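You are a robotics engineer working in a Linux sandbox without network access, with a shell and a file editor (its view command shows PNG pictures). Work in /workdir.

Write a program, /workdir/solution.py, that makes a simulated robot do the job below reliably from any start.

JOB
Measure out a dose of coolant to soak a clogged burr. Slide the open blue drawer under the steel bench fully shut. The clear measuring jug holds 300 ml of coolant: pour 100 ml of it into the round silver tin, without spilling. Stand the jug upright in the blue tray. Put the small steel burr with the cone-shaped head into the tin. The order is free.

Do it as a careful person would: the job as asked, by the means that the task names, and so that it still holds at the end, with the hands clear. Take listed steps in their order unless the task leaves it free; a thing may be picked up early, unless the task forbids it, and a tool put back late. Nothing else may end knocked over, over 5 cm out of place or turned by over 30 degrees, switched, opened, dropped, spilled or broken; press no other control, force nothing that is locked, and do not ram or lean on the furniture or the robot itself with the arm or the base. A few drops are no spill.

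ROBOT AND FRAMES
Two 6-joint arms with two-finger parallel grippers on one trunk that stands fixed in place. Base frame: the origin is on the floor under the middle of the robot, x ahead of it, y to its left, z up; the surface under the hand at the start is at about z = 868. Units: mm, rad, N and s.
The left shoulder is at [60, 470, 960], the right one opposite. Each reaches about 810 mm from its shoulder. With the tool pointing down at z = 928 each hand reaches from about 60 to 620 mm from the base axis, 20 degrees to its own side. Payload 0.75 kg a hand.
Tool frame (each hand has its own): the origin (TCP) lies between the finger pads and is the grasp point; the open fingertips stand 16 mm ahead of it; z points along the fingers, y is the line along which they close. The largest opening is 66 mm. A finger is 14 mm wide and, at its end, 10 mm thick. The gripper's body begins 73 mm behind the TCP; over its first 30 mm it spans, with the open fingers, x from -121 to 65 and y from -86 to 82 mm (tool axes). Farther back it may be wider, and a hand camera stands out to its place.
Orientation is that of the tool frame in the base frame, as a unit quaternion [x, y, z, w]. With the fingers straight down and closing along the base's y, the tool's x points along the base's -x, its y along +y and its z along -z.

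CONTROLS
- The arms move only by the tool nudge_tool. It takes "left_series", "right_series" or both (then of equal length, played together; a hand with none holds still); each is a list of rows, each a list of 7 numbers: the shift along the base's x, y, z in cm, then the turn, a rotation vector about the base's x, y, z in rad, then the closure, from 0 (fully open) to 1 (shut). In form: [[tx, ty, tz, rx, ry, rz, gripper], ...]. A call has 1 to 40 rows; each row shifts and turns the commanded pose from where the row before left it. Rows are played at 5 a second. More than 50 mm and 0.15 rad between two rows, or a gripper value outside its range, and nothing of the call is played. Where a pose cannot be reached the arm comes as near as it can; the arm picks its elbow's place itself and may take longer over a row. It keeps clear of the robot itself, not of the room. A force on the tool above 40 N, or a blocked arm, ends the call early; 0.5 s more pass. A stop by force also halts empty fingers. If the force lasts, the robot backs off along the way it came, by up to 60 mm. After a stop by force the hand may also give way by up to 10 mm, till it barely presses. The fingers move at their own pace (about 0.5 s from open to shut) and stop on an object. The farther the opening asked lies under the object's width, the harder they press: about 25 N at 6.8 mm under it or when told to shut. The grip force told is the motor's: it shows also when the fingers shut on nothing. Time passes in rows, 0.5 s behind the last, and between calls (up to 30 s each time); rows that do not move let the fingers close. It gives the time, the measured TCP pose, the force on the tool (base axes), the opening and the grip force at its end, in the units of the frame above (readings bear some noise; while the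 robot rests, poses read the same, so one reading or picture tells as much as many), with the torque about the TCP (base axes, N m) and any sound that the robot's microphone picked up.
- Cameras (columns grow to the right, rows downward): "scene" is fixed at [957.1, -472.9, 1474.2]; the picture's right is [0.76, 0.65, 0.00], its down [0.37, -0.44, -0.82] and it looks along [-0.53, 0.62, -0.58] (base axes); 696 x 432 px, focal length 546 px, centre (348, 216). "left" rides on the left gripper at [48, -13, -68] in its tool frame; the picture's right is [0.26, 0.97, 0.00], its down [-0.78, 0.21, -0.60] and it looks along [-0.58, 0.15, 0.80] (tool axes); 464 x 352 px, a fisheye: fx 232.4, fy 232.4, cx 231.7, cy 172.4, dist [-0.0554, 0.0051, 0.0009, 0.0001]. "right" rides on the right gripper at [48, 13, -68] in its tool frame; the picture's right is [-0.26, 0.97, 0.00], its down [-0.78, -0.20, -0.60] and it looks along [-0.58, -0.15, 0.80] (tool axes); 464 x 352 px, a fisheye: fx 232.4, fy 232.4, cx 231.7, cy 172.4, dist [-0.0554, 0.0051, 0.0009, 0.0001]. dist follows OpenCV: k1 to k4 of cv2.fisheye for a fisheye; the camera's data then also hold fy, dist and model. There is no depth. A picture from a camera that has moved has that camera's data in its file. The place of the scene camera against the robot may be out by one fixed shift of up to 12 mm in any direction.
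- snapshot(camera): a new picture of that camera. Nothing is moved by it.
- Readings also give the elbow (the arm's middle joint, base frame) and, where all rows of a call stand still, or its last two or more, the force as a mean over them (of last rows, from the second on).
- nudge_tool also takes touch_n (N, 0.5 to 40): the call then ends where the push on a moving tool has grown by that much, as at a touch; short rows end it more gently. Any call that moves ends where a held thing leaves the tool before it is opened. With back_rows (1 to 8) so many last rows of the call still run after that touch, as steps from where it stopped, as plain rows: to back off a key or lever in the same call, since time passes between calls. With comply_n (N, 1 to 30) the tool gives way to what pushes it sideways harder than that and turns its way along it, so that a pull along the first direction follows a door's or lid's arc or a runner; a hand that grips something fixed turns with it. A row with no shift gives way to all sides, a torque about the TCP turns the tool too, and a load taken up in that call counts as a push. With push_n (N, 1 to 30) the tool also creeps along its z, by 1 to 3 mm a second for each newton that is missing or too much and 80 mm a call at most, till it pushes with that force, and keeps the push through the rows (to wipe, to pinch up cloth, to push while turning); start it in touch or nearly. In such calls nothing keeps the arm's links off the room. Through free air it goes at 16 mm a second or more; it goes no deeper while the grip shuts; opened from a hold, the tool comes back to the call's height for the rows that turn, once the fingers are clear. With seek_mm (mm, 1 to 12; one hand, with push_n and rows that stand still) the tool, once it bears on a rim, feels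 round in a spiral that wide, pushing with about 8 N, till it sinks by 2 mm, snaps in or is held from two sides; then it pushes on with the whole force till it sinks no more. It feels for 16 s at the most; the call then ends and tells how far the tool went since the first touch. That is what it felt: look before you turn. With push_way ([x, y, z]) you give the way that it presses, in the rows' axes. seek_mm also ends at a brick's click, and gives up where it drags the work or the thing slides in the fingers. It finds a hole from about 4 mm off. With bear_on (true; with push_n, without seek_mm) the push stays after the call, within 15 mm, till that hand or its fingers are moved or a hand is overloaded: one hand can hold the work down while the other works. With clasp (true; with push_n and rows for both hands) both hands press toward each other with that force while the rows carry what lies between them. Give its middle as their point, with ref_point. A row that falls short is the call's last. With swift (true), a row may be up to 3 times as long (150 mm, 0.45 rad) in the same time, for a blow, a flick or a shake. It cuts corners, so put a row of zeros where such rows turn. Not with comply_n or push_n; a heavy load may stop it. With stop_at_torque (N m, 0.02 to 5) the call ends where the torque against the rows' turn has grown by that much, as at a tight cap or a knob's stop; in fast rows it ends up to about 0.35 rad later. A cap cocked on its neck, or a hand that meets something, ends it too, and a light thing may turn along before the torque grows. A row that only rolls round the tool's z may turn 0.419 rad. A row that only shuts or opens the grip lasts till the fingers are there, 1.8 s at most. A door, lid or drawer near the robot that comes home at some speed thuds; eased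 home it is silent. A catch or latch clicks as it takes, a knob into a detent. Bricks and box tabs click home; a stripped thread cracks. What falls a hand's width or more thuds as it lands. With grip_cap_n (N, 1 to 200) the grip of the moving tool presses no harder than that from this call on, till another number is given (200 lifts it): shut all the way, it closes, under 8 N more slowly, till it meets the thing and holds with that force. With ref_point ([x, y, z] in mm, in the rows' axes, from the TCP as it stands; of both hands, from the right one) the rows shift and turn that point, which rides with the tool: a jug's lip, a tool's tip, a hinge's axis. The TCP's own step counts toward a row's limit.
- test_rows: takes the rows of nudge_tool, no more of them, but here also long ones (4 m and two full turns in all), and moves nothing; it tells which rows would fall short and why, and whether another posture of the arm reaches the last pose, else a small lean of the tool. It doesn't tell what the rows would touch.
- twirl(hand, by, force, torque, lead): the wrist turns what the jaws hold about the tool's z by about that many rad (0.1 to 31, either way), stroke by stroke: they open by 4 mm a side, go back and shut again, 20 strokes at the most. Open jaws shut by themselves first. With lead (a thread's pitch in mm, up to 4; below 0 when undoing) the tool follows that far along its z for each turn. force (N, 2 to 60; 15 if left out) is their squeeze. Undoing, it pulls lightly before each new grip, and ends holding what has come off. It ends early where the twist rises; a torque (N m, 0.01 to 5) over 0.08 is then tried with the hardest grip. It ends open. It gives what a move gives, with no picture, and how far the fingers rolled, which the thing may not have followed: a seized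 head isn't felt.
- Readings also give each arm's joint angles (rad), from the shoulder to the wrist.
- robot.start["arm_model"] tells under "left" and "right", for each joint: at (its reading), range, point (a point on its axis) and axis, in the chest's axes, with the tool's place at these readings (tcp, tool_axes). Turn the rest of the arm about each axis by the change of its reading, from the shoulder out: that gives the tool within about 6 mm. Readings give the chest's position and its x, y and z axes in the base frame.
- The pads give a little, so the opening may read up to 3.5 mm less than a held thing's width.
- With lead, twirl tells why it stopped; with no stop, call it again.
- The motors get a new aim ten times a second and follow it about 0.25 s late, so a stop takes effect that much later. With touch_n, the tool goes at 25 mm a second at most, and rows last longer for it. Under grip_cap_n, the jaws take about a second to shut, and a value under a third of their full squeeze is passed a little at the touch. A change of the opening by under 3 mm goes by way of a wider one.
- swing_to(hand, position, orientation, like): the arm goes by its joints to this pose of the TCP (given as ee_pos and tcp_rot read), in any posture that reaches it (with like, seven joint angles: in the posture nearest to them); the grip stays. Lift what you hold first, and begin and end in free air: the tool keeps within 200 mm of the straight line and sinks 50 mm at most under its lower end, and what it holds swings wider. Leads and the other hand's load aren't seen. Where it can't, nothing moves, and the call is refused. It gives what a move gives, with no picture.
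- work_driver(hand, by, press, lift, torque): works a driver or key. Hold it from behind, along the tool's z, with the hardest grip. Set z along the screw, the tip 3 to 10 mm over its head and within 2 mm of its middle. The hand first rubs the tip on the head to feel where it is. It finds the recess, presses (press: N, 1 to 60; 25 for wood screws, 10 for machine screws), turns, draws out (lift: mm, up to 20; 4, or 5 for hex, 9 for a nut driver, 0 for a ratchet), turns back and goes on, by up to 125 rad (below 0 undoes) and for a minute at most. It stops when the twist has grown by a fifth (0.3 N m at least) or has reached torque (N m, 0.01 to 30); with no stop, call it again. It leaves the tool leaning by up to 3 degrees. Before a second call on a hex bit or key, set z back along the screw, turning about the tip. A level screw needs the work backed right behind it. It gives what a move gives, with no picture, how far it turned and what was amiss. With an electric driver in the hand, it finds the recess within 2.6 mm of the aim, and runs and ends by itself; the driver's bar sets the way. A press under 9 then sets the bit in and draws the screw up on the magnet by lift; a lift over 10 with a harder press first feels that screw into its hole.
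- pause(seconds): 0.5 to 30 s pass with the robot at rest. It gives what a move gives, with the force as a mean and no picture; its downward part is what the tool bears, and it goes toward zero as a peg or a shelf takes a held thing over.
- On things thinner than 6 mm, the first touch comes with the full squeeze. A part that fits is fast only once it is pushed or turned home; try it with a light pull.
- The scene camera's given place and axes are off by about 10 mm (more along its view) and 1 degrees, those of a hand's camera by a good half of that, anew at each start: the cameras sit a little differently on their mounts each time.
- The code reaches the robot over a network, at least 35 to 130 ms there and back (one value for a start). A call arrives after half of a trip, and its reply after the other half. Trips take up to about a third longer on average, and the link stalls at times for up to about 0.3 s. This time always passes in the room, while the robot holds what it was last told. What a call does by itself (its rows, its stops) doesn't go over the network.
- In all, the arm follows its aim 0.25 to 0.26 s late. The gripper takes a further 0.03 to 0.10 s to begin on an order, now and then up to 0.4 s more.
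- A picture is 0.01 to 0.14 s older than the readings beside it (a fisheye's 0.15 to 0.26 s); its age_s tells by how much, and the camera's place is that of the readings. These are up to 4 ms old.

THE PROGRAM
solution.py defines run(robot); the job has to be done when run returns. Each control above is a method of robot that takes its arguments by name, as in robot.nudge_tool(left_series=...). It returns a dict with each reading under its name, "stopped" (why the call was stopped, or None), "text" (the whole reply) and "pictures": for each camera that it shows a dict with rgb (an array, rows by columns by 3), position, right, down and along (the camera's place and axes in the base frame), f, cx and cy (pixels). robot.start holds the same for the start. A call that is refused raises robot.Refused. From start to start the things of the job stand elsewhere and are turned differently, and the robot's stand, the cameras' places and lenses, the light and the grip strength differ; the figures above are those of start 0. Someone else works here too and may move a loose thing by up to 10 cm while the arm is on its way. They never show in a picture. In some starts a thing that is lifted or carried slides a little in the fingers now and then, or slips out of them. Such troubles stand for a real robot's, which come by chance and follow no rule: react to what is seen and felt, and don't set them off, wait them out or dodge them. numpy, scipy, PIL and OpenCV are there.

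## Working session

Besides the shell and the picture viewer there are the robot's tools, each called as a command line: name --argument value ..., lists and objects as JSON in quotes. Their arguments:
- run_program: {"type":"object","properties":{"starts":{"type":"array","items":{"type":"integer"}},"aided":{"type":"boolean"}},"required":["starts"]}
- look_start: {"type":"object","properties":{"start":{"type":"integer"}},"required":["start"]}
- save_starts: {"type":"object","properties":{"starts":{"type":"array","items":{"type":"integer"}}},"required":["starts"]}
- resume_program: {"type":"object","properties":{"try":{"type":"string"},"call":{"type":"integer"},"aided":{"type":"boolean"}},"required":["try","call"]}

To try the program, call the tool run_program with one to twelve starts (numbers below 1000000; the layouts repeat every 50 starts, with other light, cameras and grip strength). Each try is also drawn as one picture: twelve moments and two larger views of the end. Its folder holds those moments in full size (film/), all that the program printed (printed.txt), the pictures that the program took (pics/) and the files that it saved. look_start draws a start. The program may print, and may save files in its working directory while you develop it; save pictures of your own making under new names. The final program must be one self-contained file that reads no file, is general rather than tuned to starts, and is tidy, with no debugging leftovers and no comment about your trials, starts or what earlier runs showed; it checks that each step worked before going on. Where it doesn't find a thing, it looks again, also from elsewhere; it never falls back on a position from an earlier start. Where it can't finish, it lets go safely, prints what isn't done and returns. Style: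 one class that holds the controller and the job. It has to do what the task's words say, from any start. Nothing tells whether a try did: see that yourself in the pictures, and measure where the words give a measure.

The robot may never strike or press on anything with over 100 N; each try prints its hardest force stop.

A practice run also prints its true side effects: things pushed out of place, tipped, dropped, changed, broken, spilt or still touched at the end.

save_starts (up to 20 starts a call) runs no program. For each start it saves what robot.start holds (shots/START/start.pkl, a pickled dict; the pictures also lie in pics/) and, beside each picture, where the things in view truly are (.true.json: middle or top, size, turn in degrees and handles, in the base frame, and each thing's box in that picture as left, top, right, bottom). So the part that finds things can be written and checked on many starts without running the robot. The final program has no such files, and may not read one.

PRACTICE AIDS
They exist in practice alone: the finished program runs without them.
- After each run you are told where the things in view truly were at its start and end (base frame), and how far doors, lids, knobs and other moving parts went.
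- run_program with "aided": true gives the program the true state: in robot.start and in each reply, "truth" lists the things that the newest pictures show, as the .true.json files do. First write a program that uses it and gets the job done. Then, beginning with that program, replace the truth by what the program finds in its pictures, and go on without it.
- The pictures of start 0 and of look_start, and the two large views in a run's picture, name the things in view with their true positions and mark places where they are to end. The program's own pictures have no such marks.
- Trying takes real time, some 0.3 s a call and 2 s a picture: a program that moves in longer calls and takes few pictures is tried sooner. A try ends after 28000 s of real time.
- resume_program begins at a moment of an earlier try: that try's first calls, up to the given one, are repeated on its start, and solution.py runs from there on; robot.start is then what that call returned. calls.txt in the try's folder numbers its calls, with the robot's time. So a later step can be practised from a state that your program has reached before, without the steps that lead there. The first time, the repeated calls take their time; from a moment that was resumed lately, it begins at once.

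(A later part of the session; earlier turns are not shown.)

```bash
cd /workdir; cat src/p_jug.py src/r_job.py src/z_run.py
```

```text
    # ------------------------------------------------------------ planning for the jug

    def weight(self):
        return JUG_WEIGHT - self.poured / 100

    def hold_at(self, hand, grip, q):
        """The hold that a hand has on the standing jug at these joint angles: one to lift it, or else to slide it."""
        hold, tool = Hold(hand, grip, grip.held, self.weight()), forward(hand, q)
        if grip is HANDLE and q[2] > STRETCHED and burden(hold, q) < BURDEN:
            return hold
        return Hold(hand, grip, compose(invert(tool), upright(compose(tool, grip.held))), 0)

    def access(self, hand, grip, tool):
        """How freely a hand gets to this pose at the standing jug and away again; not above zero if it cannot."""
        path = [inverse(hand, tool)]
        path = path if path[0] is None else way_in(hand, grip, tool)
        least = min(*map(leeway, path), 0.3)
        if least <= 0:
            return least
        return min(least, *(self.room(arm_balls(hand, q, grip.opening), ("jug",)) / 80 for q in (*path[:2], path[-1])))

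    def ease(self, hand, tool):
        """As access to the handle, but to lift the jug there and to see its foot; from about 0.1 on the arm carries it freely."""
        access, hold = self.access(hand, HANDLE, tool), Hold(hand, HANDLE, HANDLE.held, self.weight())
        if access <= 0:
            return access
        sight = self.room(placed(SIGHT, tool), ("jug", "bench", "tray"))
        return min(access, 0.1 + sight / 80, 0.08 + (BURDEN - burden(hold, inverse(hand, tool))) / 5)

    def room_on_bench(self, place):
        return min(self.room(placed(JUG_BALLS, place), ("jug", "bench")), place[0][0] - self.where["bench"][0][0] - 52)

    def room_in_tray(self, place):
        if "tray" not in self.where:
            return -1.0
        balls = placed(JUG_BALLS[JUG_BALLS[:, 2] < 50], compose(invert(self.where["tray"]), place))
        return ([195, 120] - np.abs(balls[:, :2]) - balls[:, 3:]).min()

    def rated(self, taker, places):
        """Those of these places that are free, the best first for a hand to take the jug by its handle there."""
        rated = []
        for place in places:
            room, toward = self.room_on_bench(place), SHOULDER[taker] - place[0]
            if room > 25:
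                ease = self.ease(taker, compose(place, HANDLE.tool))
                merit = ease if ease > 0.12 else -0.3 - max(np.linalg.norm(toward) - 560, 0) / 300
                askew = abs(wrap(bearing(place[1][:, 0]) - bearing(toward)))
                deep = max(place[0][0] - self.where["bench"][0][0] - STRIP, 0)
                rated.append((merit + np.interp(room, [25, 45, 70], [0, 0.2, 0.28]) - askew / 10 - deep / 200, place))
        return sorted(rated, key=lambda pair: -pair[0])

    def bench_places(self, taker):
        spots = (np.array([x, y, BENCH]) for x in self.where["bench"][0][0] + np.arange(80, STRIP + 20, 30) for y in range(-260, 221, 30))
        return self.rated(taker, ((spot, about_z(yaw)) for spot in spots for yaw in TURNS[::6]
                                  if np.linalg.norm(SHOULDER[taker] - spot) < 700))

    def swung_places(self, hold, start, taker):
        """The rated places to which a stretched arm can slide the jug, by its waist and wrist alone."""
        tools = (swung(hold.hand, forward(hold.hand, start), 0, rad(waist), rad(yaw))
                 for waist, yaw in product(range(-33, 34, 3), range(-170, 171, 10)))
        return self.rated(taker, (compose(tool, hold.held) for tool in tools if leeway(inverse(hold.hand, tool)) > 0))

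    def courses(self, hold, start, goal):
        """Swings of the held jug that keep it over the bench: the tool's poses, the room and the jug's place at each."""
        for out, waist in product((0, -35, 35, -70) if start[2] > STRETCHED else (0,), (0, 0.05, -0.05, 0.11, -0.11)):
            poses = swing(hold.hand, forward(hold.hand, start), goal, [out, waist, 0])
            jugs = [compose(pose, hold.held) for pose in poses]
            places = np.array([jug[0] for jug in jugs]) - self.where["bench"][0]
            if places[:, 0].min() > min(places[0, 0] - 5, places[-1, 0] - 5, 50):
                yield poses, np.array([self.room(np.vstack([placed(GRIPPER, pose), placed(JUG_BALLS, jug)]), ("jug", "bench"))
                                       for pose, jug in zip(poses, jugs)]), places

    def ways_to_carry(self, hold, start, place):
        """Ways from these joint angles to a place, in legs and with their merits: low beside the things, high over them."""
        for poses, rooms, places in self.courses(hold, start, shifted(compose(place, invert(hold.held)), LIFT * UP)):
            tight = rooms < np.clip(min(rooms[0], rooms[-1]) - 3, 5, 20)
            legs, cost = [], len(poses) / 10 + np.clip(40 - rooms, 0, 30).sum() / 30 + max(places[:, 0].max() - STRIP - 100, 0) / 5
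            for high, steps in groupby(range(len(poses) - 1), lambda k: tight[k] or tight[k + 1]):
                steps = list(steps)
                path = [inverse(hold.hand, shifted(pose, high * (OVER - LIFT) * UP)) for pose in poses[steps[0]:steps[-1] + 2]]
                legs += [path[:1], *(path[k:k + 2] for k in range(1, len(path), 2))] if high else [path[:1], path[1:]]
                cost += high * len(steps) / 2
            path = [start, *(q for leg in legs for q in leg)]
            if all(q is not None for q in path) and np.abs(np.diff(path, axis=0)).max() < 1.2:
                strain = max(max(burden(hold, q) - BURDEN, 4 * (STRETCHED - q[2])) for q in path[1:])
                if strain < 0.4:
                    yield -(cost + 20 * max(strain + 0.4, 0)) / 100, legs

    def ways_to_slide(self, hold, start, place):
        """Ways to slide the jug to a place, with their merits; among the things farther back it keeps to its own lane."""
        for poses, rooms, places in self.courses(hold, start, compose(place, invert(hold.held))):
            depth, aside = places[:, 0], np.abs(places[:, 1] - places[0, 1])
            astray = np.minimum(depth - STRIP - 15, aside - 30 - 0.6 * (depth[0] - depth)).max()
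            path = trace(hold.hand, poses, start) if astray < 0 and rooms.min() > min(rooms[0] - 3, 15) else None
            if path is not None and min(q[2] for q in path) > min(start[2], STRETCHED) - 0.02:
                yield -(len(poses) + np.clip(40 - rooms, 0, 30).sum() / 5) / 300, path

    def best_stand(self, hold, start, places, tries):
        """The merit and the place of the best of some rated places that the jug, held so, can be brought to."""
        def handy(place):
            tool = compose(place, invert(hold.held))
            return self.ease(hold.hand, tool) if hold.weight else self.access(hold.hand, hold.grip, tool)

        eases = ((merit, handy(place), place) for merit, place in places)
        stands = islice(((merit + ease, place) for merit, ease, place in eases if ease > (0.1 if hold.weight else 0)), 10 * tries)
        now, ways = compose(forward(hold.hand, start), hold.held)[0], self.ways_to_carry if hold.weight else self.ways_to_slide
        stands = sorted(stands, key=lambda pair: np.linalg.norm(pair[1][0] - now) / 2000 - pair[0])
        brought = ((merit + max((way[0] for way in ways(hold, start, place)), default=-99), place) for merit, place in stands)
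        return max(islice((pair for pair in brought if pair[0] > -9), tries), key=lambda pair: pair[0], default=(-99, None))

    def best_grip(self, taker):
        """The hand and the grip to take the jug with: the taker's at the handle, or one that brings it there."""
        def misses(tool):
            return sum(np.linalg.norm(wrist - wrist_of(tool)) < 45 for wrist in self.missed)

        tool = compose(self.where["jug"], HANDLE.tool)
        if self.ease(taker, tool) > 0.1 and misses(tool) < 2:
            return taker, HANDLE
        grips, places, best = [], self.bench_places(taker), (-9, None)
        for hand, grip in product(HANDS, GRIPS):
            tool = compose(self.where["jug"], grip.tool)
            access, q = self.access(hand, grip, tool), inverse(hand, tool)
            if access > 0.005:
                slack = np.interp(np.degrees(q[2]), [26, 40, 54, 64], [-0.7, -0.3, 0, 0.1])
                grips.append((grip.firmness + slack + min(access, 0.1) - 0.15 * misses(tool), self.hold_at(hand, grip, q), q))
        for merit, hold, q in sorted(grips, key=lambda entry: -entry[0]):
            if merit + 0.35 > best[0]:
                stand, _ = self.best_stand(hold, q, places if q[2] > STRETCHED else self.swung_places(hold, q, taker), 2)
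                best = max(best, (merit + stand / 2, (hold.hand, hold.grip)), key=lambda pair: pair[0])
        return best_of([best], -9, "the jug is out of reach")

    # ------------------------------------------------------------ handling the jug

    def see_hold(self):
        """Learn how the jug now hangs in the fingers and tell whether it has slid; raise if it is lost or nearly so."""
        hand, grip, last = self.hold[:3]
        if not grip.widths[0] < self.width(hand) < grip.widths[1]:
            self.release(upright(compose(self.pose(hand), last)))
            raise RuntimeError("the fingers have not got the jug")
        if not self.hold.weight:
            return False
        for _ in range(2):
            view, (position, axes) = self.look(hand), self.pose(hand)
            view.update(eye=(view["eye"] - position) @ axes, axes=view["axes"] @ axes)
            seen, score = find_held(view, grip.held, last, axes[2], FULL - self.poured)
            if score > 0.33:
                break
        if score <= 0.33 or invert(seen)[0][2] > grip.tool[0][2] + 20:
            self.hold = self.hold._replace(held=sunk((position, axes), seen if score > 0.33 else last))
            raise RuntimeError("the jug has slid far in the fingers")
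        feet = project(view, np.array([pose[0] + 49 * pose[1][:, 0] for pose in (seen, last)]))
        slid = np.linalg.norm(feet[0] - feet[1]) > 1.5
        self.hold = self.hold._replace(held=seen if slid else last)
        if np.linalg.norm(turn_of(seen[1].T @ grip.held[1])) > 0.3:
            raise RuntimeError("the jug has turned far in the fingers")
        return slid

    def last_look(self, hand):
        """The jug's pose as a hand sees it from close by; None if it is not where it was."""
        jug, level = self.where["jug"], level_of(FULL - self.poured)
        seen, score = fit(self.look(hand), lambda eye: jug_outline(eye, level), jug,
                          np.array([10, 10, 4, 0.03, 0.03, 0.08]), (10, 6, 4, 3, 2, 1.5))
        return seen if score > 0.3 and np.linalg.norm(seen[0] - jug[0]) < 20 else None

    def take_jug(self, hand, grip):
        """Shut the fingers on the jug, unless it has been moved meanwhile."""
        tool = compose(self.where["jug"], grip.tool)
        self.missed.append(wrist_of(tool))
        self.travel(hand, way_in(hand, grip, tool)[0])
        self.settle(hand)
        seen = self.last_look(hand)
        path = [None] if seen is None else way_in(hand, grip, (compose(seen, grip.tool)[0], tool[1]))
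        if min(map(leeway, path)) < 0:
            self.forget("jug")
            return
        self.set_grip(hand, grip.opening)
        for q in path[1 if grip.nod else 2:]:
            self.reach(hand, q, 30 if q is path[-1] else 60)
            self.settle(hand, 2.5, 2)
        self.set_grip(hand, 0)
        self.hold = self.hold_at(hand, grip, self.aim[hand])
        self.see_hold()
        self.missed.pop()

    def release(self, place):
        """Open the fingers and draw them back from the jug, which stands about at this place."""
        hand, grip = self.hold[:2]
        self.hold, self.where["jug"] = None, upright(place)
        self.forget("jug")
        self.ease_off(hand)
        self.set_grip(hand, grip.opening)
        for q in way_in(hand, grip, forward(hand, self.aim[hand]))[-2:0:-1]:
            if q is not None:
                self.reach(hand, q, 50)
        self.set_grip(hand, 66)

    def carry(self, place):
        """Carry the jug to hang upright over a place, and see after each leg of the way that it is still held well."""
        hand = self.hold.hand
        for _ in range(8):
            for leg in best_of(self.ways_to_carry(self.hold, self.aim[hand], place), -9, "there is no free way for the jug"):
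                heavy = max(burden(self.hold, q) for q in (self.aim[hand], *leg)) > BURDEN - 0.6
                stopped = self.follow(hand, leg, 35 if heavy or len(leg) == 1 else 60, learn=False)
                if self.see_hold() or stopped:
                    break
            else:
                return
        raise RuntimeError("the jug could not be carried")

    def put_jug(self, place):
        """Lower the jug onto the place under it, and let go once that bears it."""
        hand, tool = self.hold.hand, compose(place, invert(self.hold.held))
        height = min(14, self.pose(hand)[0][2] - tool[0][2])
        self.move(hand, shifted(tool, height * UP), 30, learn=False)
        self.feel(hand, -UP, 100, 6, 20)
        self.release(place)

    def stand_down(self):
        """Stand the jug at a free place near by."""
        hand, tool = self.hold.hand, forward(self.hold.hand, self.aim[self.hold.hand])
        jug = compose(tool, self.hold.held)
        if not self.hold.weight:
            return self.release(upright(jug))

        def merit(shift):
            room = max(room(shifted(upright(jug), shift)) for room in (self.room_on_bench, self.room_in_tray))
            passing = min(self.room(placed(JUG_BALLS, shifted(jug, t * shift)), ("jug", "bench")) for t in (0, 0.3, 0.6, 1))
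            return min(room, 40) + 3 * min(passing, 0) - np.linalg.norm(shift) / 5

        shifts = (far * heading(way) for far in range(0, 200, 20) for way in TURNS[::15])
        shift = max((shift for shift in shifts if leeway(inverse(hand, shifted(tool, shift))) > 0.06), key=merit, default=0 * UP)
        self.move(hand, shifted(tool, shift), 40, learn=False)
        return self.put_jug(shifted(upright(jug), shift))

    def stand_for(self, taker):
        """Stand the jug on the bench where this hand can lift it by the handle, or nearer to that."""
        hold, hand = self.hold, self.hold.hand
        self.park(OTHER[hand])
        start = self.aim[hand]
        places = self.bench_places(taker) if hold.weight or start[2] > STRETCHED else self.swung_places(hold, start, taker)
        place = best_of([self.best_stand(hold, start, places, 8)], -9, "there is no free place for the jug")
        if hold.weight:
            self.carry(place)
            self.put_jug(place)
        else:
            self.follow(hand, best_of(self.ways_to_slide(hold, start, place), -9, "there is no free way for the jug"), 40, learn=False)
            self.stand_down()

    def fetch(self, taker):
        """Get the jug into this hand, by its handle, shifting it on the bench first as often as that takes."""
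        for _ in range(8):
            self.park(OTHER[taker])
            self.locate(taker, ("jug", "tin"))
            hand, grip = self.best_grip(taker)
            self.park(OTHER[hand])
            self.take_jug(hand, grip)
            if self.holds_jug(taker) and self.hold.weight:
                return
            if self.hold:
                self.stand_for(taker)
        raise RuntimeError("could not get hold of the jug")

    # ------------------------------------------------------------ pouring

    def tipped(self, way, roll, tilt):
        """The right arm's joints for a tilt of the jug over the tin."""
        return inverse("right", compose(pouring(self.where["tin"][0], way, roll, tilt), invert(self.hold.held)))

    def ways_to_pour(self):
        tin = self.where["tin"][0]
        for aside, roll in product(rad(np.arange(40, 111, 5)), rad(np.arange(0, 25, 4))):
            way = bearing(tin - SHOULDER["right"]) + aside
            path = [self.tipped(way, roll, tilt) for tilt in (0, 20, 40, 50, 60, 70)]
            least = min(map(leeway, path))
            if least > 0.04:
                room = min(self.room(self.balls("right", q), ("jug", "bench")) for q in path)
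                footing = self.room_on_bench(upright(pouring(tin, way, roll, 0)))
                if room > 8:
                    yield (6 * min(least, 0.11) + min(room, 25) / 100 + min(footing, 15) / 200
                           - 2 * roll ** 2 - abs(aside - rad(70)) / 8), (way, roll)

    def tip(self, way, roll, start, end, speed):
        path = [self.tipped(way, roll, tilt) for tilt in np.linspace(start, end, int(abs(end - start) / 4) + 3)[1:]]
        if min(map(leeway, path)) < 0 or self.follow("right", path, speed, learn=False):
            raise RuntimeError("the arm could not tilt the jug")

    def gauge(self, tin):
        """The coolant in the tin in ml, as the left hand's camera sees it; None if the tin has left this pose."""
        doses = []
        while not doses or (len(doses) < 3 and doses[0] > 0.8 * DOSE):
            view = self.look("left")
            seen, score = fit(view, tin_outline, tin, np.array([3, 3, 3, 0.01, 0.01, 1e-3]), (3, 2, 1.5, 1.2))
            if score < 0.4:
                return None
            doses.append(dose_in(view, seen))
        return np.median(doses)

    def instalments(self, way, roll, tin):
        """Tilt a little farther each time, reading the tin in between, when the jug is tilted back and the coolant at rest."""
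        rest, peak = 48, None
        try:
            self.tip(way, roll, 0, rest, 60)
            self.settle("right", 3, 2)
            while (dose := self.gauge(tin)) is not None:
                flowing, self.poured = dose > self.poured + 3, dose
                slid = self.see_hold()
                peak = self.peak + 4 * roll if peak is None else peak + (-1.5 if slid else tilt_step(DOSE - dose, flowing))
                if dose >= ENOUGH or peak > 72:
                    break
                self.tip(way, roll, rest, peak, 25)
                self.call("pause", seconds=2.5)
                rest, self.peak = peak - 6, max(self.peak, peak - 4 * roll - 3.5)
                self.tip(way, roll, peak, rest, 30)
                self.call("pause", seconds=1.5)
        finally:
            if self.hold:
                self.hold = self.hold._replace(weight=self.weight())
                self.tip(way, roll, rest - 4, 0, 60)

    def pour_dose(self):
        if self.poured >= ENOUGH:
            return
        self.fetch("right")
        for _ in range(5):
            tin = self.where["tin"][0]
            way, roll = best_of(self.ways_to_pour(), -1, "the jug cannot be brought over the tin")
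            self.park("left")
            self.carry(upright(pouring(tin, way, roll, 0)))
            view = self.view_of("left", tin + 60 * UP, 25, 38, 280, self.tipped(way, roll, 70))
            if not self.spot("left", view, "tin"):
                self.locate("left", ("tin",))
                continue
            seen = self.search(view, "tin", 30)
            dose = None if seen is None else self.gauge(seen)
            if dose is None or np.linalg.norm(self.where["tin"][0] - tin) > 15:
                continue
            self.poured = dose
            if self.poured < ENOUGH:
                self.instalments(way, roll, seen)
            if self.poured >= ENOUGH:
                return
        raise RuntimeError(f"the tin holds only about {self.poured:.0f} ml")

    # ------------------------------------------------------------ the tray

    def tray_places(self):
        """Places well inside the tray, the best first for the hand that holds the jug."""
        places = []
        for x, y, yaw in product(range(-120, 121, 20), range(-40, 41, 20), TURNS[::5]):
            place = compose(self.where["tray"], (np.array([x, y, TRAY_FLOOR]), about_z(yaw)))
            room = self.room_in_tray(place)
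            if room > 15:
                places.append((min(room, 60) / 150 - np.hypot(x, y) / 2000, place))
        return sorted(places, key=lambda pair: -pair[0])

    def jug_in_tray(self):
        self.park("right")
        self.locate("left", ("jug",))
        self.locate_tray()
        x, y, _ = compose(invert(self.where["tray"]), self.where["jug"])[0]
        return abs(x) < 155 and abs(y) < 80

    def carry_to_tray(self):
        """Carry the jug over the tray, and on after it if it has been moved; give the place for the jug."""
        for _ in range(3):
            place = best_of([self.best_stand(self.hold, self.aim["left"], self.tray_places(), 12)], -9, "the tray is out of reach")
            self.carry(place)
            tray = self.tray_from_scene()
            if tray is None or np.linalg.norm(tray[0] - self.where["tray"][0]) < 30:
                return place
            self.where["tray"] = tray
        raise RuntimeError("the tray does not stay in its place")

    def stow_jug(self):
        if self.hold:
            self.stand_for("left")
        for _ in range(3):
            if self.jug_in_tray():
                return
            self.fetch("left")
            self.put_jug(self.carry_to_tray())
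        raise RuntimeError("the jug does not stand in the tray")

    # ------------------------------------------------------------ the whole job

    def recover(self):
        """Take up the arms where they stand after some trouble, and stand the jug down if it is held."""
        for hand in HANDS:
            self.resync(hand)
        if self.hold:
            self.stand_down()
        self.troubled = False

    def let_go(self):
        """Stand the jug down if it is still held, and take both hands out of the way."""
        if self.hold:
            self.stand_down()
        for hand in HANDS:
            self.set_grip(hand, 66)
            self.park(hand)

    def attempt(self, task, step, times):
        """Try a step till it has worked; tell whether it has."""
        for _ in range(times):
            try:
                if self.troubled:
                    self.recover()
                step()
                return True
            except (RuntimeError, self.robot.Refused) as trouble:
                print(f"Trouble in trying to {task}: {trouble}")
                self.troubled = True
        return False

    def work(self):
        steps = [("find the things", self.survey, 3), ("shut the drawer", self.shut_drawer, 3),
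                 ("put the burr into the tin", self.put_burr, 3), ("pour the dose", self.pour_dose, 7),
                 ("stand the jug in the tray", self.stow_jug, 7), ("clear the hands", self.let_go, 3)]
        undone = [task for task, step, times in steps if not self.attempt(task, step, times)]
        print("Not done: " + "; ".join(undone) if undone else f"Done; the tin holds about {self.poured:.0f} ml.")


def run(robot):
    Job(robot).work()
```

```bash
cd /workdir; cat src/f_grips.py src/o_drawer_burr.py
```

```text
# ---------------------------------------------------------------- ways to hold the jug, whose handle lies along its +x

Grip = namedtuple("Grip", "tool held at_handle opening widths nod firmness")
Hold = namedtuple("Hold", "hand grip held weight")      # the jug's pose in the tool frame; no weight while it is slid


def handle_grip(lean, height, firmness):
    """The fingers pinch the handle, and in shutting brace their tips against the wall."""
    axes = tool_axes(np.pi, rad(lean))
    tool = np.array([43 + height / 11, 0, height]) - 16 * axes[:, 2], axes
    return Grip(tool, invert(shifted(tool, [8, 0, 0])), True, 66, (15, 30), rad(lean - 50) / 2, firmness)


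def rim_grips(lean, depth, ahead, firmness):
    """One finger inside the wall and one outside, anywhere but at the handle or the spout."""
    for side in rad([*range(45, 146, 10), *range(-145, -44, 10)]):
        for way in (side + np.pi / 2, side - np.pi / 2):
            axes = tool_axes(way, rad(lean))
            tips = 55 * heading(side) + ahead * heading(way) + (145 - depth) * UP
            tool = tips - axes @ [3.5, 0, 16], axes
            if gap_to(placed(GRIPPER, tool), "jug", (np.zeros(3), np.eye(3))) > -6:
                yield Grip(tool, invert(tool), False, 36, (0.5, 18), rad(17), firmness)


HANDLE = handle_grip(50, 55, 0.2)       # the one grip that the jug is lifted with; the others only slide it
GRIPS = [HANDLE, handle_grip(62, 60, 0.17), handle_grip(72, 75, 0.14),
         *rim_grips(45, 33, 26, 0.14), *rim_grips(55, 18, 18, 0.07), *rim_grips(60, 14, 18, 0)]


def way_in(hand, grip, tool):
    """Joint angles on the way to a grip, from where the hand looks: along the fingers to the handle, from above to the rim."""
    q, before = inverse(hand, tool), shifted(tool, -80 * tool[1][:, 2])
    nodding = before[1] @ about_y(grip.nod)
    looking = wrist_of(before) + HAND * nodding[:, 2], nodding
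    between = [inverse(hand, blend(before, tool, 0.5))] if grip.at_handle else [hoisted(hand, q, 55), hoisted(hand, q, 24)]
    return [inverse(hand, looking), inverse(hand, before), *between, q]


def burden(hold, q):
    """The torque in N m that the arm's own weight and the jug put on the shoulder."""
    _, points, tool = chain(hold.hand, q)
    masses = np.array([points[2], points[3], tool[0], compose(tool, hold.held)[0]])
    return (masses - points[0]) @ heading(SENSE[hold.hand] * q[0]) @ [9.35, 8.83, 5.08, hold.weight] / 1000


def upright(pose):
    """Where the jug would stand on the bench under this pose."""
    return np.array([*pose[0][:2], BENCH]), about_z(bearing(pose[1][:, 0]))


def sunk(tool, held):
    """The jug's pose in the tool frame if it has slid as far as it can: onto the bench, or to the handle's top."""
    foot, axes = compose(tool, held)
    free = (foot[2] - 49 * np.hypot(axes[2, 0], axes[2, 1]) - BENCH) / axes[2, 2]
    return shifted(held, -min(free, 122 - invert(held)[0][2]) * held[1][:, 2])


def best_of(choices, least, lack):
    """Of (merit, choice) pairs, the choice of the highest merit; raises if none has more than the least."""
    merit, choice = max(choices, key=lambda pair: pair[0], default=(least, None))
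    if merit <= least:
        raise RuntimeError(lack)
    return choice


def pouring(tin, way, roll, tilt):
    """The jug's pose, tilted by so many degrees toward a way and rolled about its axis, with its lip over the tin."""
    axes = about_z(way + np.pi) @ about_y(-rad(tilt)) @ about_z(-roll)
    height = max(88, LIFT + 144.5 * np.cos(rad(tilt)) - 0.22 * tilt)
    lip = tin - (6 + 0.8 * max(60 - tilt, 0)) * heading(way) + height * UP
    return lip - axes @ [-68, -20 * roll, 144.5], axes


def tilt_step(lacking, flowing):
    """By how many degrees to tilt farther than the last time for so many ml; if it ran then, about 9 ml are still to come."""
    if not flowing:
        return np.clip(lacking / 27, 0.25, 2)
    return (lacking - 9.4) / 18.5 if lacking < 75 else 2

    # ------------------------------------------------------------ the drawer

    def see_drawer(self, near):
        """Look down past the bench's edge and note where that runs; give an open drawer's front, or None."""
        view = self.view_of("left", near, 0, 80, 330)
        front, share = find_drawer(view)
        if share < 0.25:
            return None
        edge, step = find_edge(view, front)
        if step > 0.05:
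            self.where["bench"] = np.array([edge, 0, BENCH]), np.eye(3)
        return front

    def ways_to_push(self, front):
        """Poses of the shut fingers beside the drawer's handle: before it, and nearly home, leaning clear of the bench."""
        edge = self.where["bench"][0][0]
        for aside, steep, flat, azimuth in product((-150, 150), (12, 22, 32), (32, 38, 45, 54), (0, -15, 15)):
            leans = (tool_axes(rad(azimuth), rad(lean)) for lean in (steep, flat, flat, flat))
            tools = [(np.array([x, front[1] + aside, DRAWER_TOP - 35]) - 16 * axes[:, 2], axes)
                     for x, axes in zip((front[0] - 35, edge - 20, edge, edge + 50), leans)]
            path = [inverse("left", tool) for tool in tools]
            if min(map(leeway, path)) > 0.05:
                room = min(*(self.clearance("left", q, ["bench"], 0) for q in path[:3]),
                           self.room(self.balls("left", path[2], 0)[2 * len(FINGER):]))
                leaning = steep / 20 - abs(flat - 45) / 4 - abs(azimuth) / 2
                yield min(room, 12) + 20 * min(*map(leeway, path), 0.4) + leaning, tools[:2]

    def push_drawer(self, front, firmly):
        """Ease the drawer in till it comes to a stop."""
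        hand, (ready, nearly) = "left", best_of(self.ways_to_push(front), -20, "the hand cannot get at the drawer")
        self.set_grip(hand, 0)
        self.travel(hand, inverse(hand, shifted(ready, 110 * UP)))
        self.move(hand, ready, 80)
        self.settle(hand, 4)
        self.move(hand, nearly, 20, learn=False)
        self.pushed = self.feel(hand, heading(0), 70, firmly, 2)
        self.move(hand, ready, 60, learn=False)
        self.move(hand, shifted(ready, 110 * UP))
        self.set_grip(hand, 66)

    def shut_drawer(self):
        looks = (self.see_drawer(np.array([x, y, DRAWER_TOP])) for x, y in product((330, 240), (180, 0, 380)))
        front = next((front for front in looks if front is not None), None)
        if front is None and self.pushed:
            return
        if front is None:
            raise RuntimeError("could not find the open drawer")
        for firmly in (8, 11, 14):
            closer = self.see_drawer(front)
            front = front if closer is None else closer
            self.push_drawer(front, firmly)
            if self.pushed and self.see_drawer(front + [50, 0, 0]) is None:
                return
        raise RuntimeError("the drawer does not shut")

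    # ------------------------------------------------------------ the burr

    def burr_in(self, view, near, span):
        """The burr's pose on the bench within the right hand's reach, if this view shows it."""
        edge, tin = self.where["bench"][0][0], self.where["tin"][0]

        def allowed(places):
            return ((places[..., 0] > edge) & (np.linalg.norm(places - SHOULDER["right"], axis=-1) < 720)
                    & (np.linalg.norm(places - tin, axis=-1) > 45))

        pose, score = find_burr(view, near, span, allowed)
        return pose if score > (0.78 if span > 50 else 0.7) else None

    def locate_burr(self, near):
        """Search the bench from several sides, and make sure of what turns up from close by."""
        for count, (aside, elevation) in enumerate(SIDES * 2):
            target = near + 30 * count * heading(2.4 * count)
            burr = self.burr_in(self.view_of("right", target, aside, elevation + 15, 300), target, 220)
            if burr is not None:
                burr = self.burr_in(self.view_of("right", burr[0], 0, 75, 190), burr[0], 120)
            if burr is not None:
                return burr
        raise RuntimeError("could not find the burr")

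    def burr_grip(self, burr):
        """The tool's pose with the fingertips on the bench astride the shank, leaning away from what stands near."""
        def choices():
            for along, sideways, roll in product((0, -20, 20, -40, 40), (0, -12, 12, -24, 24), (0, np.pi)):
                axes = burr[1] @ turn([rad(sideways), 0, 0]) @ tool_axes(0, rad(along), roll)
                tool = burr[0] - 7 * burr[1][:, 0] - axes @ [3.5, 0, 16], axes
                path = [inverse("right", shifted(tool, by)) for by in (-10 * UP, 0 * UP, -90 * axes[:, 2])]
                if min(map(leeway, path)) > 0.05:
                    room = min(self.clearance("right", q, ["bench"], 24) for q in path[1:])
                    yield min(room, 10) + 10 * min(*map(leeway, path), 0.4) - abs(along) / 15 - abs(sideways) / 4, tool
        return best_of(choices(), -15, "the burr is out of reach")

    def holds_burr(self):
        return self.grip["right"] == 1 and 1.5 < self.width("right") < 14

    def take_burr(self, burr):
        """Pick the burr up; give where it lies in the tool frame, or None if the hand has not got it."""
        hand, tool = "right", self.burr_grip(burr)
        self.travel(hand, inverse(hand, shifted(tool, -90 * tool[1][:, 2])))
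        self.settle(hand)
        burr = self.burr_in(self.look(hand), burr[0], 30)
        if burr is None:
            return None
        tool = self.burr_grip(burr)
        self.set_grip(hand, 24)
        self.travel(hand, inverse(hand, shifted(tool, -90 * tool[1][:, 2])))
        self.move(hand, shifted(tool, 35 * UP), 60)
        self.move(hand, shifted(tool, 12 * UP), 30)
        self.settle(hand, 2.5, 2)
        self.feel(hand, -UP, 32, 4.5, 15)
        self.ease_off(hand)
        self.set_grip(hand, 0)
        self.move(hand, shifted(tool, 25 * UP), 40)
        self.move(hand, shifted(tool, -90 * tool[1][:, 2]), 60)
        return (burr[0] + 4 * UP - tool[0]) @ tool[1] if self.holds_burr() else None

    def ways_into_tin(self, burr):
        tin = self.where["tin"][0]
        for lean, roll in product((0, 10, 20, 30), range(0, 360, 30)):
            axes = tool_axes(bearing(tin - SHOULDER["right"]), rad(lean), rad(roll))
            tool = tin + (18 + lean / 2) * UP - axes @ (burr * [0.6, 0.6, 1] - [0, 0, lean / 2]), axes
            path = [inverse("right", shifted(tool, z * UP)) for z in (0, 65)]
            if min(map(leeway, path)) > 0.05:
                room = min(self.clearance("right", path[0], ["bench", "tin"], 16), 20)
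                yield room + 20 * min(*map(leeway, path), 0.3) - lean - np.abs(path[0] - self.aim["right"]).sum(), tool

    def drop_burr(self, burr):
        """Lower the burr into the tin, where that now stands, and let it go just over the floor."""
        hand = "right"
        for _ in range(3):
            tin, tool = self.where["tin"][0], best_of(self.ways_into_tin(burr), -50, "the tin is out of reach")
            self.travel(hand, inverse(hand, shifted(tool, 65 * UP)))
            self.settle(hand)
            if not self.holds_burr():
                return
            if not self.spot(hand, self.look(hand), "tin"):
                self.locate(hand, ("tin",))
            elif np.linalg.norm(self.where["tin"][0] - tin) < 15:
                self.move(hand, shifted(tool, self.where["tin"][0] - tin), 40)
                self.set_grip(hand, 13)
                self.move(hand, shifted(tool, 65 * UP), 60)
                return
        raise RuntimeError("the tin does not stay in its place")

    def burr_lies_in_tin(self):
        for aside in (0, 50, -50):
            view = self.view_of("right", self.where["tin"][0], aside, 85, 200)
            self.spot("right", view, "tin")
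            tin = self.where["tin"][0]
            if find_burr(view, tin, 40, lambda places: np.linalg.norm(places - tin, axis=-1) < 34)[1] > 0.65:
                return True
        return False

    def lay_burr_back(self, burr):
        """Lay the burr down again where it was picked up."""
        tool = self.burr_grip(burr)
        self.travel("right", inverse("right", shifted(tool, -90 * tool[1][:, 2])))
        self.move("right", shifted(tool, 4 * UP), 30)
        self.set_grip("right", 24)
        self.move("right", shifted(tool, -90 * tool[1][:, 2]), 60)

    def put_burr(self):
        self.park("left")
        if "tin" not in self.where:
            self.locate("right", ("tin",))
        near = np.array([self.where["bench"][0][0] + 130, self.where["tin"][0][1] - 80, BENCH])
        for _ in range(5):
            burr = self.locate_burr(near)
            taken, near = self.take_burr(burr), burr[0]
            try:
                if taken is not None:
                    self.drop_burr(taken)
            finally:
                if self.holds_burr():
                    self.lay_burr_back(burr)
            self.set_grip("right", 66)
            if self.burr_lies_in_tin():
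                return
        raise RuntimeError("the burr could not be got into the tin")
```

```bash
cd /workdir; cat src/n_looking.py src/b_shapes.py; cat dev/dbg.py dev/p5.py dev/cut.sh dev/ed.py
```

```text
    # ------------------------------------------------------------ looking

    def look(self, camera):
        return self.mend(camera, self.call("snapshot", camera=camera)["pictures"][camera])

    def mend(self, camera, picture):
        """The view in a picture; that of a hand is put right for its camera's place and has the fingers left out."""
        view = make_view(picture)
        if camera in HANDS:
            tool = self.pose(camera)
            self.place_camera(camera, view)
            if self.mount[camera] is None and self.width(camera) > 65:
                error, score = mount_error(view, tool)
                self.mount[camera] = error if score > 0.75 else None
                self.place_camera(camera, view)
            cover_fingers(view, tool, self.width(camera))
        return view

    def place_camera(self, hand, view):
        eye, axes = compose(self.pose(hand), self.camera[hand])
        view.update(eye=eye if self.mount[hand] is None else eye + axes @ self.mount[hand], axes=axes.T)

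    def note(self, hand, view, name, seen):
        """Weigh a sighting of a standing vessel against its place and the joints' offsets, as a Kalman filter does."""
        lines, points, _ = chain(hand, self.joints(hand))
        middle = seen[0] + 45 * seen[1][:, 2]
        miss = np.r_[middle - self.where[name][0] - 45 * UP, np.cross(UP, seen[1][:, 2])[:2]]
        slope = np.zeros((5, 16))
        slope[:, SLOT[hand]] = -np.vstack([np.cross(lines, middle - points).T, lines.T[:2]])
        slope[:2, SLOT[name]] = np.eye(2)
        noise = np.diag([2.5, 2.5, 2.5, *[TILT_NOISE[name]] * 2]) ** 2
        noise[:3, :3] += 0.015 ** 2 * np.outer(middle - view["eye"], middle - view["eye"])
        for moved in (False, True):
            if moved:
                self.forget(name)
            weight = np.linalg.inv(slope @ self.doubt @ slope.T + noise)
            if miss @ weight @ miss < 22:
                break
        else:
            return False
        gain = self.doubt @ slope.T @ weight
        step, self.doubt = gain @ miss, self.doubt - gain @ slope @ self.doubt
        for h in HANDS:
            self.offset[h], self.aim[h] = self.offset[h] + step[SLOT[h]], self.aim[h] + step[SLOT[h]]
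        for vessel in TILT_NOISE.keys() & self.where.keys():
            self.where[vessel] = shifted(self.where[vessel], [*step[SLOT[vessel]], 0])
        self.place_camera(hand, view)
        return True

    def forget(self, name):
        """A vessel may have moved: only what is seen from now on counts."""
        self.doubt[SLOT[name]] = self.doubt[:, SLOT[name]] = 0
        self.doubt[SLOT[name], SLOT[name]] = 100 ** 2 * np.eye(2)
        if name == "jug":
            self.turns = 0

    def lookout(self, hand, target, azimuth, elevation, distance, other=None):
        """Joint angles from which a hand's camera sees a point so, clear of its fingers; None if there are none."""
        along = np.cos(elevation) * heading(azimuth) - np.sin(elevation) * UP
        right = heading(azimuth - np.pi / 2)
        axes = np.column_stack([right, np.cross(along, right), along])
        askance = turn([-0.25, 0, 0] if self.width(hand) > 50 else [-0.35, 0.45, 0])
        poses = (compose((target - distance * along, axes @ about_z(rad(roll)) @ askance), invert(self.camera[hand]))
                 for roll in range(0, 360, 20))
        choices = [q for q in (inverse(hand, pose) for pose in poses) if leeway(q) > 0.06]
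        choices.sort(key=lambda q: np.abs(q - self.aim[hand]).sum() - 6 * min(leeway(q), 0.3))
        return next((q for q in choices if self.clearance(hand, q, other=other) > 30), None)

    def view_of(self, hand, target, aside, elevation, distance, other=None):
        """Bring a hand's camera to look at a point about so, and look; aside counts from the arm's own direction."""
        for farther in range(0, 400, 40):
            for share, lower in ((1, 0), (0.6, 0), (1, 0.15), (0.3, 0.15), (0, 0.3)):
                q = self.lookout(hand, target, bearing(target - SHOULDER[hand]) + share * rad(aside),
                                 max(rad(elevation) - lower, rad(34)), distance + farther, other)
                if q is not None and self.route(hand, q) is not None:
                    self.travel(hand, q)
                    return self.look(hand)
        raise RuntimeError(f"the {hand} hand found no place to look from")

    def search(self, view, name, span):
        """A vessel's pose in a view, looked for around its known place or else all over the bench; None if it isn't there."""
        near, span = (self.where[name][0], span) if name in self.where else (np.array([560, -120, BENCH]), 330)
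        seen, score = find_tin(view, near, span) if name == "tin" else find_jug(view, near, span, level_of(FULL - self.poured))
        return seen if score > GOOD_FIT[name] else None

    def spot(self, hand, view, name):
        """Learn what a hand's view tells of a vessel; tell whether it shows the vessel."""
        seen = self.search(view, name, 30) or self.search(view, name, 130)
        if seen is None:
            return False
        if name not in self.where:
            self.where[name] = np.array([*seen[0][:2], BENCH]), np.eye(3)
            self.forget(name)
        scores = turn_scores(view, seen) if name == "jug" else None
        if not self.note(hand, view, name, seen):
            return False
        if name == "jug":
            self.turns = self.turns + scores
            self.where[name] = self.where[name][0], about_z(TURNS[self.turns.argmax()])
        return True

    def sure_of_turn(self):
        """Whether the evidence for the jug's best turn stands well above that for any other."""
        turns = self.turns + 0 * TURNS
        return turns.max() - turns[np.abs(wrap(TURNS - TURNS[turns.argmax()])) > 0.25].max() > 0.3

    def locate(self, hand, names, times=1):
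        """Look from one side after the other until each of these vessels has been seen so often."""
        seen = dict.fromkeys(names, 0)
        for count, (aside, elevation) in enumerate(SIDES * 2):
            known = [self.where[name][0] for name in names if name in self.where]
            target = np.mean(known, axis=0) if len(known) == len(names) else np.array([520, 200 * np.sin(2 * count) - 120, BENCH])
            view = self.view_of(hand, target + 50 * UP, aside, elevation, 290 + 20 * count)
            for name in names:
                seen[name] += self.spot(hand, view, name)
                if count == len(SIDES) - 1 and not seen[name]:
                    self.where.pop(name, None)
            if min(seen.values()) >= times and ("jug" not in names or self.sure_of_turn()):
                return
        raise RuntimeError("could not make out the " + " and the ".join(names))

    def tray_from_scene(self):
        """Where the fixed camera sees the tray, put right by what the hand's camera saw; None if it doesn't see it."""
        pose, score = find_tray([self.look("scene")])
        return shifted(pose, self.scene_shift) if score > 0.5 else None

    def locate_tray(self):
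        views = []
        for aside, elevation in SIDES:
            target = self.where["tray"][0] if "tray" in self.where else np.array([560, 280, BENCH])
            views.append(self.view_of("left", target, aside / 2, elevation + 10, 420))
            pose, score = find_tray(views)
            if score > 0.5:
                self.where["tray"] = pose
            if score > 0.7 and len(views) > 1:
                afar = self.tray_from_scene()
                if afar is not None:
                    self.scene_shift = self.scene_shift + pose[0] - afar[0]
                return
        raise RuntimeError("could not make out the tray")

    def survey(self):
        """Find the vessels and the tray, and learn from them how each arm truly stands."""
        views = {camera: self.mend(camera, picture) for camera, picture in self.robot.start["pictures"].items()}
        for name in ("jug", "tin"):
            seen = next(filter(None, (self.search(views[camera], name, 0) for camera in ("right", "scene", "left"))), None)
            if seen is not None:
                self.where[name] = np.array([*seen[0][:2], BENCH]), np.eye(3)
        tray, score = find_tray([views["scene"]])
        if score > 0.5:
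            self.where["tray"] = tray
        for hand in HANDS:
            self.resync(hand)
        for hand in ("right", "left"):
            self.park(OTHER[hand])
            self.locate(hand, ("jug", "tin"), 3)
        self.locate_tray()


# ---------------------------------------------------------------- room to move, reckoned with balls (x, y, z, radius)

FINGER = np.array([[3, 2, 12, 4], [3, 5, 2, 7], [3, 8, -12, 11], [3, 11, -30, 16], [15, 13, -54, 16], [-9, 13, -54, 16]])
GRIPPER = np.array([*([3, y, -94, 32] for y in (-62, -31, 0, 31, 62)), [56, 0, -80, 22], [-85, 0, -118, 42],
                    [0, 0, -140, 45], [0, 0, -185, 45]])
SIGHT = np.array([[47, 0, -18, 22]])      # between a hand's camera and the foot of the jug that it holds
JUG_BALLS = np.array([[0, 0, 40, 52], [0, 0, 100, 60], [-60, 0, 135, 14], [94, 0, 30, 12],
                      *([38 * np.cos(a), 38 * np.sin(a), 11, 11] for a in np.arange(8) * np.pi / 4)])


def placed(balls, pose):
    return np.column_stack([pose[0] + balls[:, :3] @ pose[1].T, balls[:, 3]])


def arm_balls(hand, q, opening):
    _, points, tool = chain(hand, q)
    finger = FINGER + [0, opening / 2, 0, 0]
    links = np.vstack([np.linspace(points[0], points[2], 5)[2:], np.linspace(points[2], points[3], 6)[1:]])
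    return np.vstack([placed(np.vstack([finger, finger * [1, -1, 1, 1], GRIPPER]), tool),
                      np.column_stack([links, np.full(len(links), 45)])])


def gap(balls, *beyond):
    """The least gap between balls and a solid, from how far their middles lie beyond its faces."""
    beyond = np.array(beyond)
    return (np.linalg.norm(np.maximum(beyond, 0), axis=0) + np.minimum(beyond.max(axis=0), 0) - balls[:, 3]).min()


def gap_to(balls, name, pose):
    x, y, z = ((balls[:, :3] - pose[0]) @ pose[1]).T
    if name == "tin":
        return gap(balls, np.hypot(x, y) - 45, z - 50)
    if name == "tray":
        return gap(balls, np.abs(x) - 200, np.abs(y) - 125, z - 40)
    if name == "jug":
        return min(gap(balls, np.hypot(x, y) - 48 - 0.085 * z, z - 145), gap(balls, np.abs(x - 13) - 87, np.abs(y) - 12, z - 145))
    return gap(balls, -x, z)


# ======================= development only =======================
import pickle, time, traceback
np.set_printoptions(precision=1,suppress=True,linewidth=200)
class Dbg(Job):
    def __init__(s,robot):
        s.log=[]; s.T={}; s.mlog=[]; s.tag=''
        for t in robot.start.get('truth') or []: s.T[t['name']]=t
        super().__init__(robot); s.ncall=0
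    def call(s,control,**a):
        r=super().call(control,**a); s.ncall=getattr(s,'ncall',0)+1
        for t in r.get('truth') or []: s.T[t['name']]=t
        if r.get('stopped'): print('STOPPED',s.ncall,control,r['stopped'])
        snd=[l for l in r.get('text','').split('\n') if 'sound' in l or 'heard' in l or 'short' in l]
        if snd: print('TEXT',s.ncall,snd)
        if control=='snapshot':
            s.log.append(dict(pic=r['pictures'][a['camera']],cam=a['camera'],tag=s.tag,n=s.ncall,T=dict(s.T),mount=dict(s.mount),way={h:w.copy() for h,w in s.way.items()},hold=s.hold and (s.hold.hand,s.hold.held,s.hold.grip.held),where=dict(s.where),read={k:v for k,v in s.state.items() if k.startswith(('left_','right_','time'))}))
        return r
    def follow(s,hand,path,*a,**k):
        b=s.bias[hand].copy(); q0=s.joints(hand); r=super().follow(hand,path,*a,**k)
        s.mlog.append(dict(hand=hand,aim=s.aim[hand].copy(),q0=q0,q=s.joints(hand),cmd=inverse(hand,s.sent[hand]),way=s.way[hand].copy(),load=(s.hold.held,s.hold.weight) if s.holds_jug(hand) else (None,0.),bias=b,tag=s.tag,n=s.ncall))
        return r
    def dump(s):
        pickle.dump(s.log,open('log.pkl','wb')); pickle.dump(s.mlog,open('mlog.pkl','wb'))
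    def snap(s,c): return s.call('snapshot',camera=c)['pictures'][c]
    def rep(s,h,tag=''):
        p,R=s.pose(h); pc,Rc=forward(h,s.aim[h])
        print(f"{tag:8s} n={s.ncall} p={p.round()} e={(p-pc).round()} r={np.degrees(turn_of(R@Rc.T))} w={s.width(h)} q={np.degrees(s.joints(h)).round(0)}")
    def true_jug(s,show=True):
        j=s.T['measuring jug']; y=rad(j['yaw']); c=np.array(j['centre'])-13*heading(y); c[2]=880
        if show: print('     JUG',j['centre'],'yaw',j['yaw'],'tilt',j['tilt'],j['foot_top_z'][0],j['handles'][0],{k:v for k,v in j.items() if k not in('name','centre','yaw','tilt','foot_top_z','handles','size','box')})
        return c,y
def run(robot):
    d=Dbg(robot)
    try: experiment(d)
    except Exception: traceback.print_exc(file=__import__('sys').stdout)
    d.dump()
def terr(d,tag):
    try:
        J,y=d.true_jug(False); N=np.array(d.T['offcut tin']['centre'])-25*UP; r=d.T['raw tray']; w=d.where
        d.say(tag,'jug',w['jug'][0]-J,'%.0f'%np.degrees(wrap(bearing(w['jug'][1][:,0])-y)),'tin',w['tin'][0]-N,'tray',(w['tray'][0]-r['top'])[:2],'%.0f'%np.degrees(wrap(2*bearing(w['tray'][1][:,0])-2*rad(r['yaw']))/2),'off',np.degrees(d.offset['left']),np.degrees(d.offset['right']))
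    except KeyError as e: d.say(tag,'off',np.degrees(d.offset['left']),np.degrees(d.offset['right']),{k:v[0].round() for k,v in d.where.items()})
def fmt(a):
    if isinstance(a,Grip): return 'grip%s%.0f/%d'%('h' if a.at_handle else 'r',np.degrees(np.arccos(-a.tool[1][2,2])),[k for k,g in enumerate(GRIPS) if g is a][0])
    if isinstance(a,tuple) and len(a)==2 and isinstance(a[1],np.ndarray) and a[1].shape==(3,3): return '(%s yaw%.0f tilt%.1f)'%(a[0].round(),np.degrees(bearing(a[1][:,0])),np.degrees(np.arccos(np.clip(a[1][2,2],-1,1))))
    if isinstance(a,(tuple,list)): return '['+','.join(fmt(x) for x in a)+']'
    if isinstance(a,dict): return 'view'
    if isinstance(a,(float,np.floating)): return '%.2f'%a
    return str(a)
def experiment(d):
    out=open('trace.txt','w')
    def say(*a): print('%3d %5.1f'%(d.ncall,d.state['time']),*a,file=out,flush=True)
    d.say=say
    def tj():
        j=d.T.get('measuring jug'); return '' if not j else 'TRUE %s y%s t%s f%s'%(j['centre'],j['yaw'],j['tilt'],j['foot_top_z'][0])
    def hook(name,after=None,pre=False):
        f=getattr(d,name)
        def g(*a,**k):
            if pre: say('>',name,fmt(a)); d.tag=name
            try: r=f(*a,**k)
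            except RuntimeError as e: say('!',name,e,after(*a) if after else ''); raise
            say('<',name,fmt(a) if not pre else '','->',fmt(r),after(*a) if after else ''); return r
        setattr(d,name,g)
    def st(h,*a):
        p,R=d.pose(h); pc,Rc=forward(h,d.aim[h]); return f"p={p.round()} e={(p-pc).round()} r={np.degrees(turn_of(R@Rc.T))} w={d.width(h)} F={d.state[h+'_force']}"
    def hold(*a):
        H=d.hold
        if H is None: return tj()
        j=compose(d.pose(H.hand),H.held)
        return f"sc={d.sc:.2f} slid d={invert(H.held)[0]-invert(H.grip.held)[0]} r={np.degrees(turn_of(H.held[1].T@H.grip.held[1]))} est {compose(j,(np.array([13,0,72.5]),np.eye(3)))[0].round()} {fmt(j)} w={d.width(H.hand)} b={burden(H,d.aim[H.hand]):.1f}{'' if H.weight else '~'} q3={np.degrees(d.aim[H.hand][2]):.0f} F={d.state[H.hand+'_force']} "+tj()
    d.sc=0; fh=find_held
    def fh2(*a):
        r=fh(*a); d.sc=r[1]; return r
    globals()['find_held']=fh2
    for n in ('shut_drawer','put_burr','pour_dose','stow_jug','let_go','take_burr','drop_burr','push_drawer','instalments','stand_for','stand_down','carry','recover'): hook(n,pre=True)
    hook('survey',lambda:terr(d,'survey'),True); hook('locate',lambda *a:terr(d,'locate')); hook('locate_tray',lambda *a:terr(d,'tray'))
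    hook('take_jug',hold,True); hook('put_jug',hold,True); hook('see_hold',hold); hook('release',lambda *a:tj())
    hook('move',st); hook('reach',lambda h,*a:st(h)+' q3=%.0f'%np.degrees(d.aim[h][2])); hook('set_grip',st); hook('gauge',hold)
    for n in ('see_drawer','burr_in','burr_lies_in_tin','best_grip','spot','jug_in_tray','last_look','tray_from_scene','tip'): hook(n)
    fo=d.follow
    def follow(h,path,*a,**k):
        if not(d.holds_jug(h) and not d.hold.weight) or len(path)<3: return fo(h,path,*a,**k)
        r=fo(h,path,*a,**k); d.call('snapshot',camera='scene'); say('SLID',len(path),r and r[:25],st(h),hold()); return r
    d.follow=follow
    t0=time.time(); job(d)
    tr=open('trace.txt').read().split('\n'); print(len(tr),'trace lines; calls',d.ncall,'pics',len(d.log),'real %.0f s'%(time.time()-t0))
def job(d): d.work()
#!/bin/sh
# usage: cut.sh run from to [width]
awk -v a=$2 -v b=$3 '$1>=a&&$1<=b' /workdir/runs/$1/trace.txt | sed -E 's/ tilt/ t/g; s/ -> None//; s/the jug has//; s/in the fingers//; s/\[ +/[/g; s/  +/ /g; s/\.0([],])/\1/g; s/\. / /g; s/\.\]/]/g' | cut -c1-${4:-200}
def sub(p,a,b):
    p='/workdir/src/'+p; s=open(p).read(); assert s.count(a)==1,(p,a,s.count(a)); open(p,'w').write(s.replace(a,b))
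def redef(p,name,new,indent='    '):
    """replace the def `name` (up to next def / comment rule at the same indent) by new text"""
    import re
    p='/workdir/src/'+p; s=open(p).read()
    m=re.search(r'^%sdef %s\(.*?(?=^\n+%s(def |# ---|[A-Z])|\Z)'%(indent,name,indent),s,re.S|re.M); assert m,name
    open(p,'w').write(s[:m.start()]+new.lstrip('\n')+s[m.end():])
```

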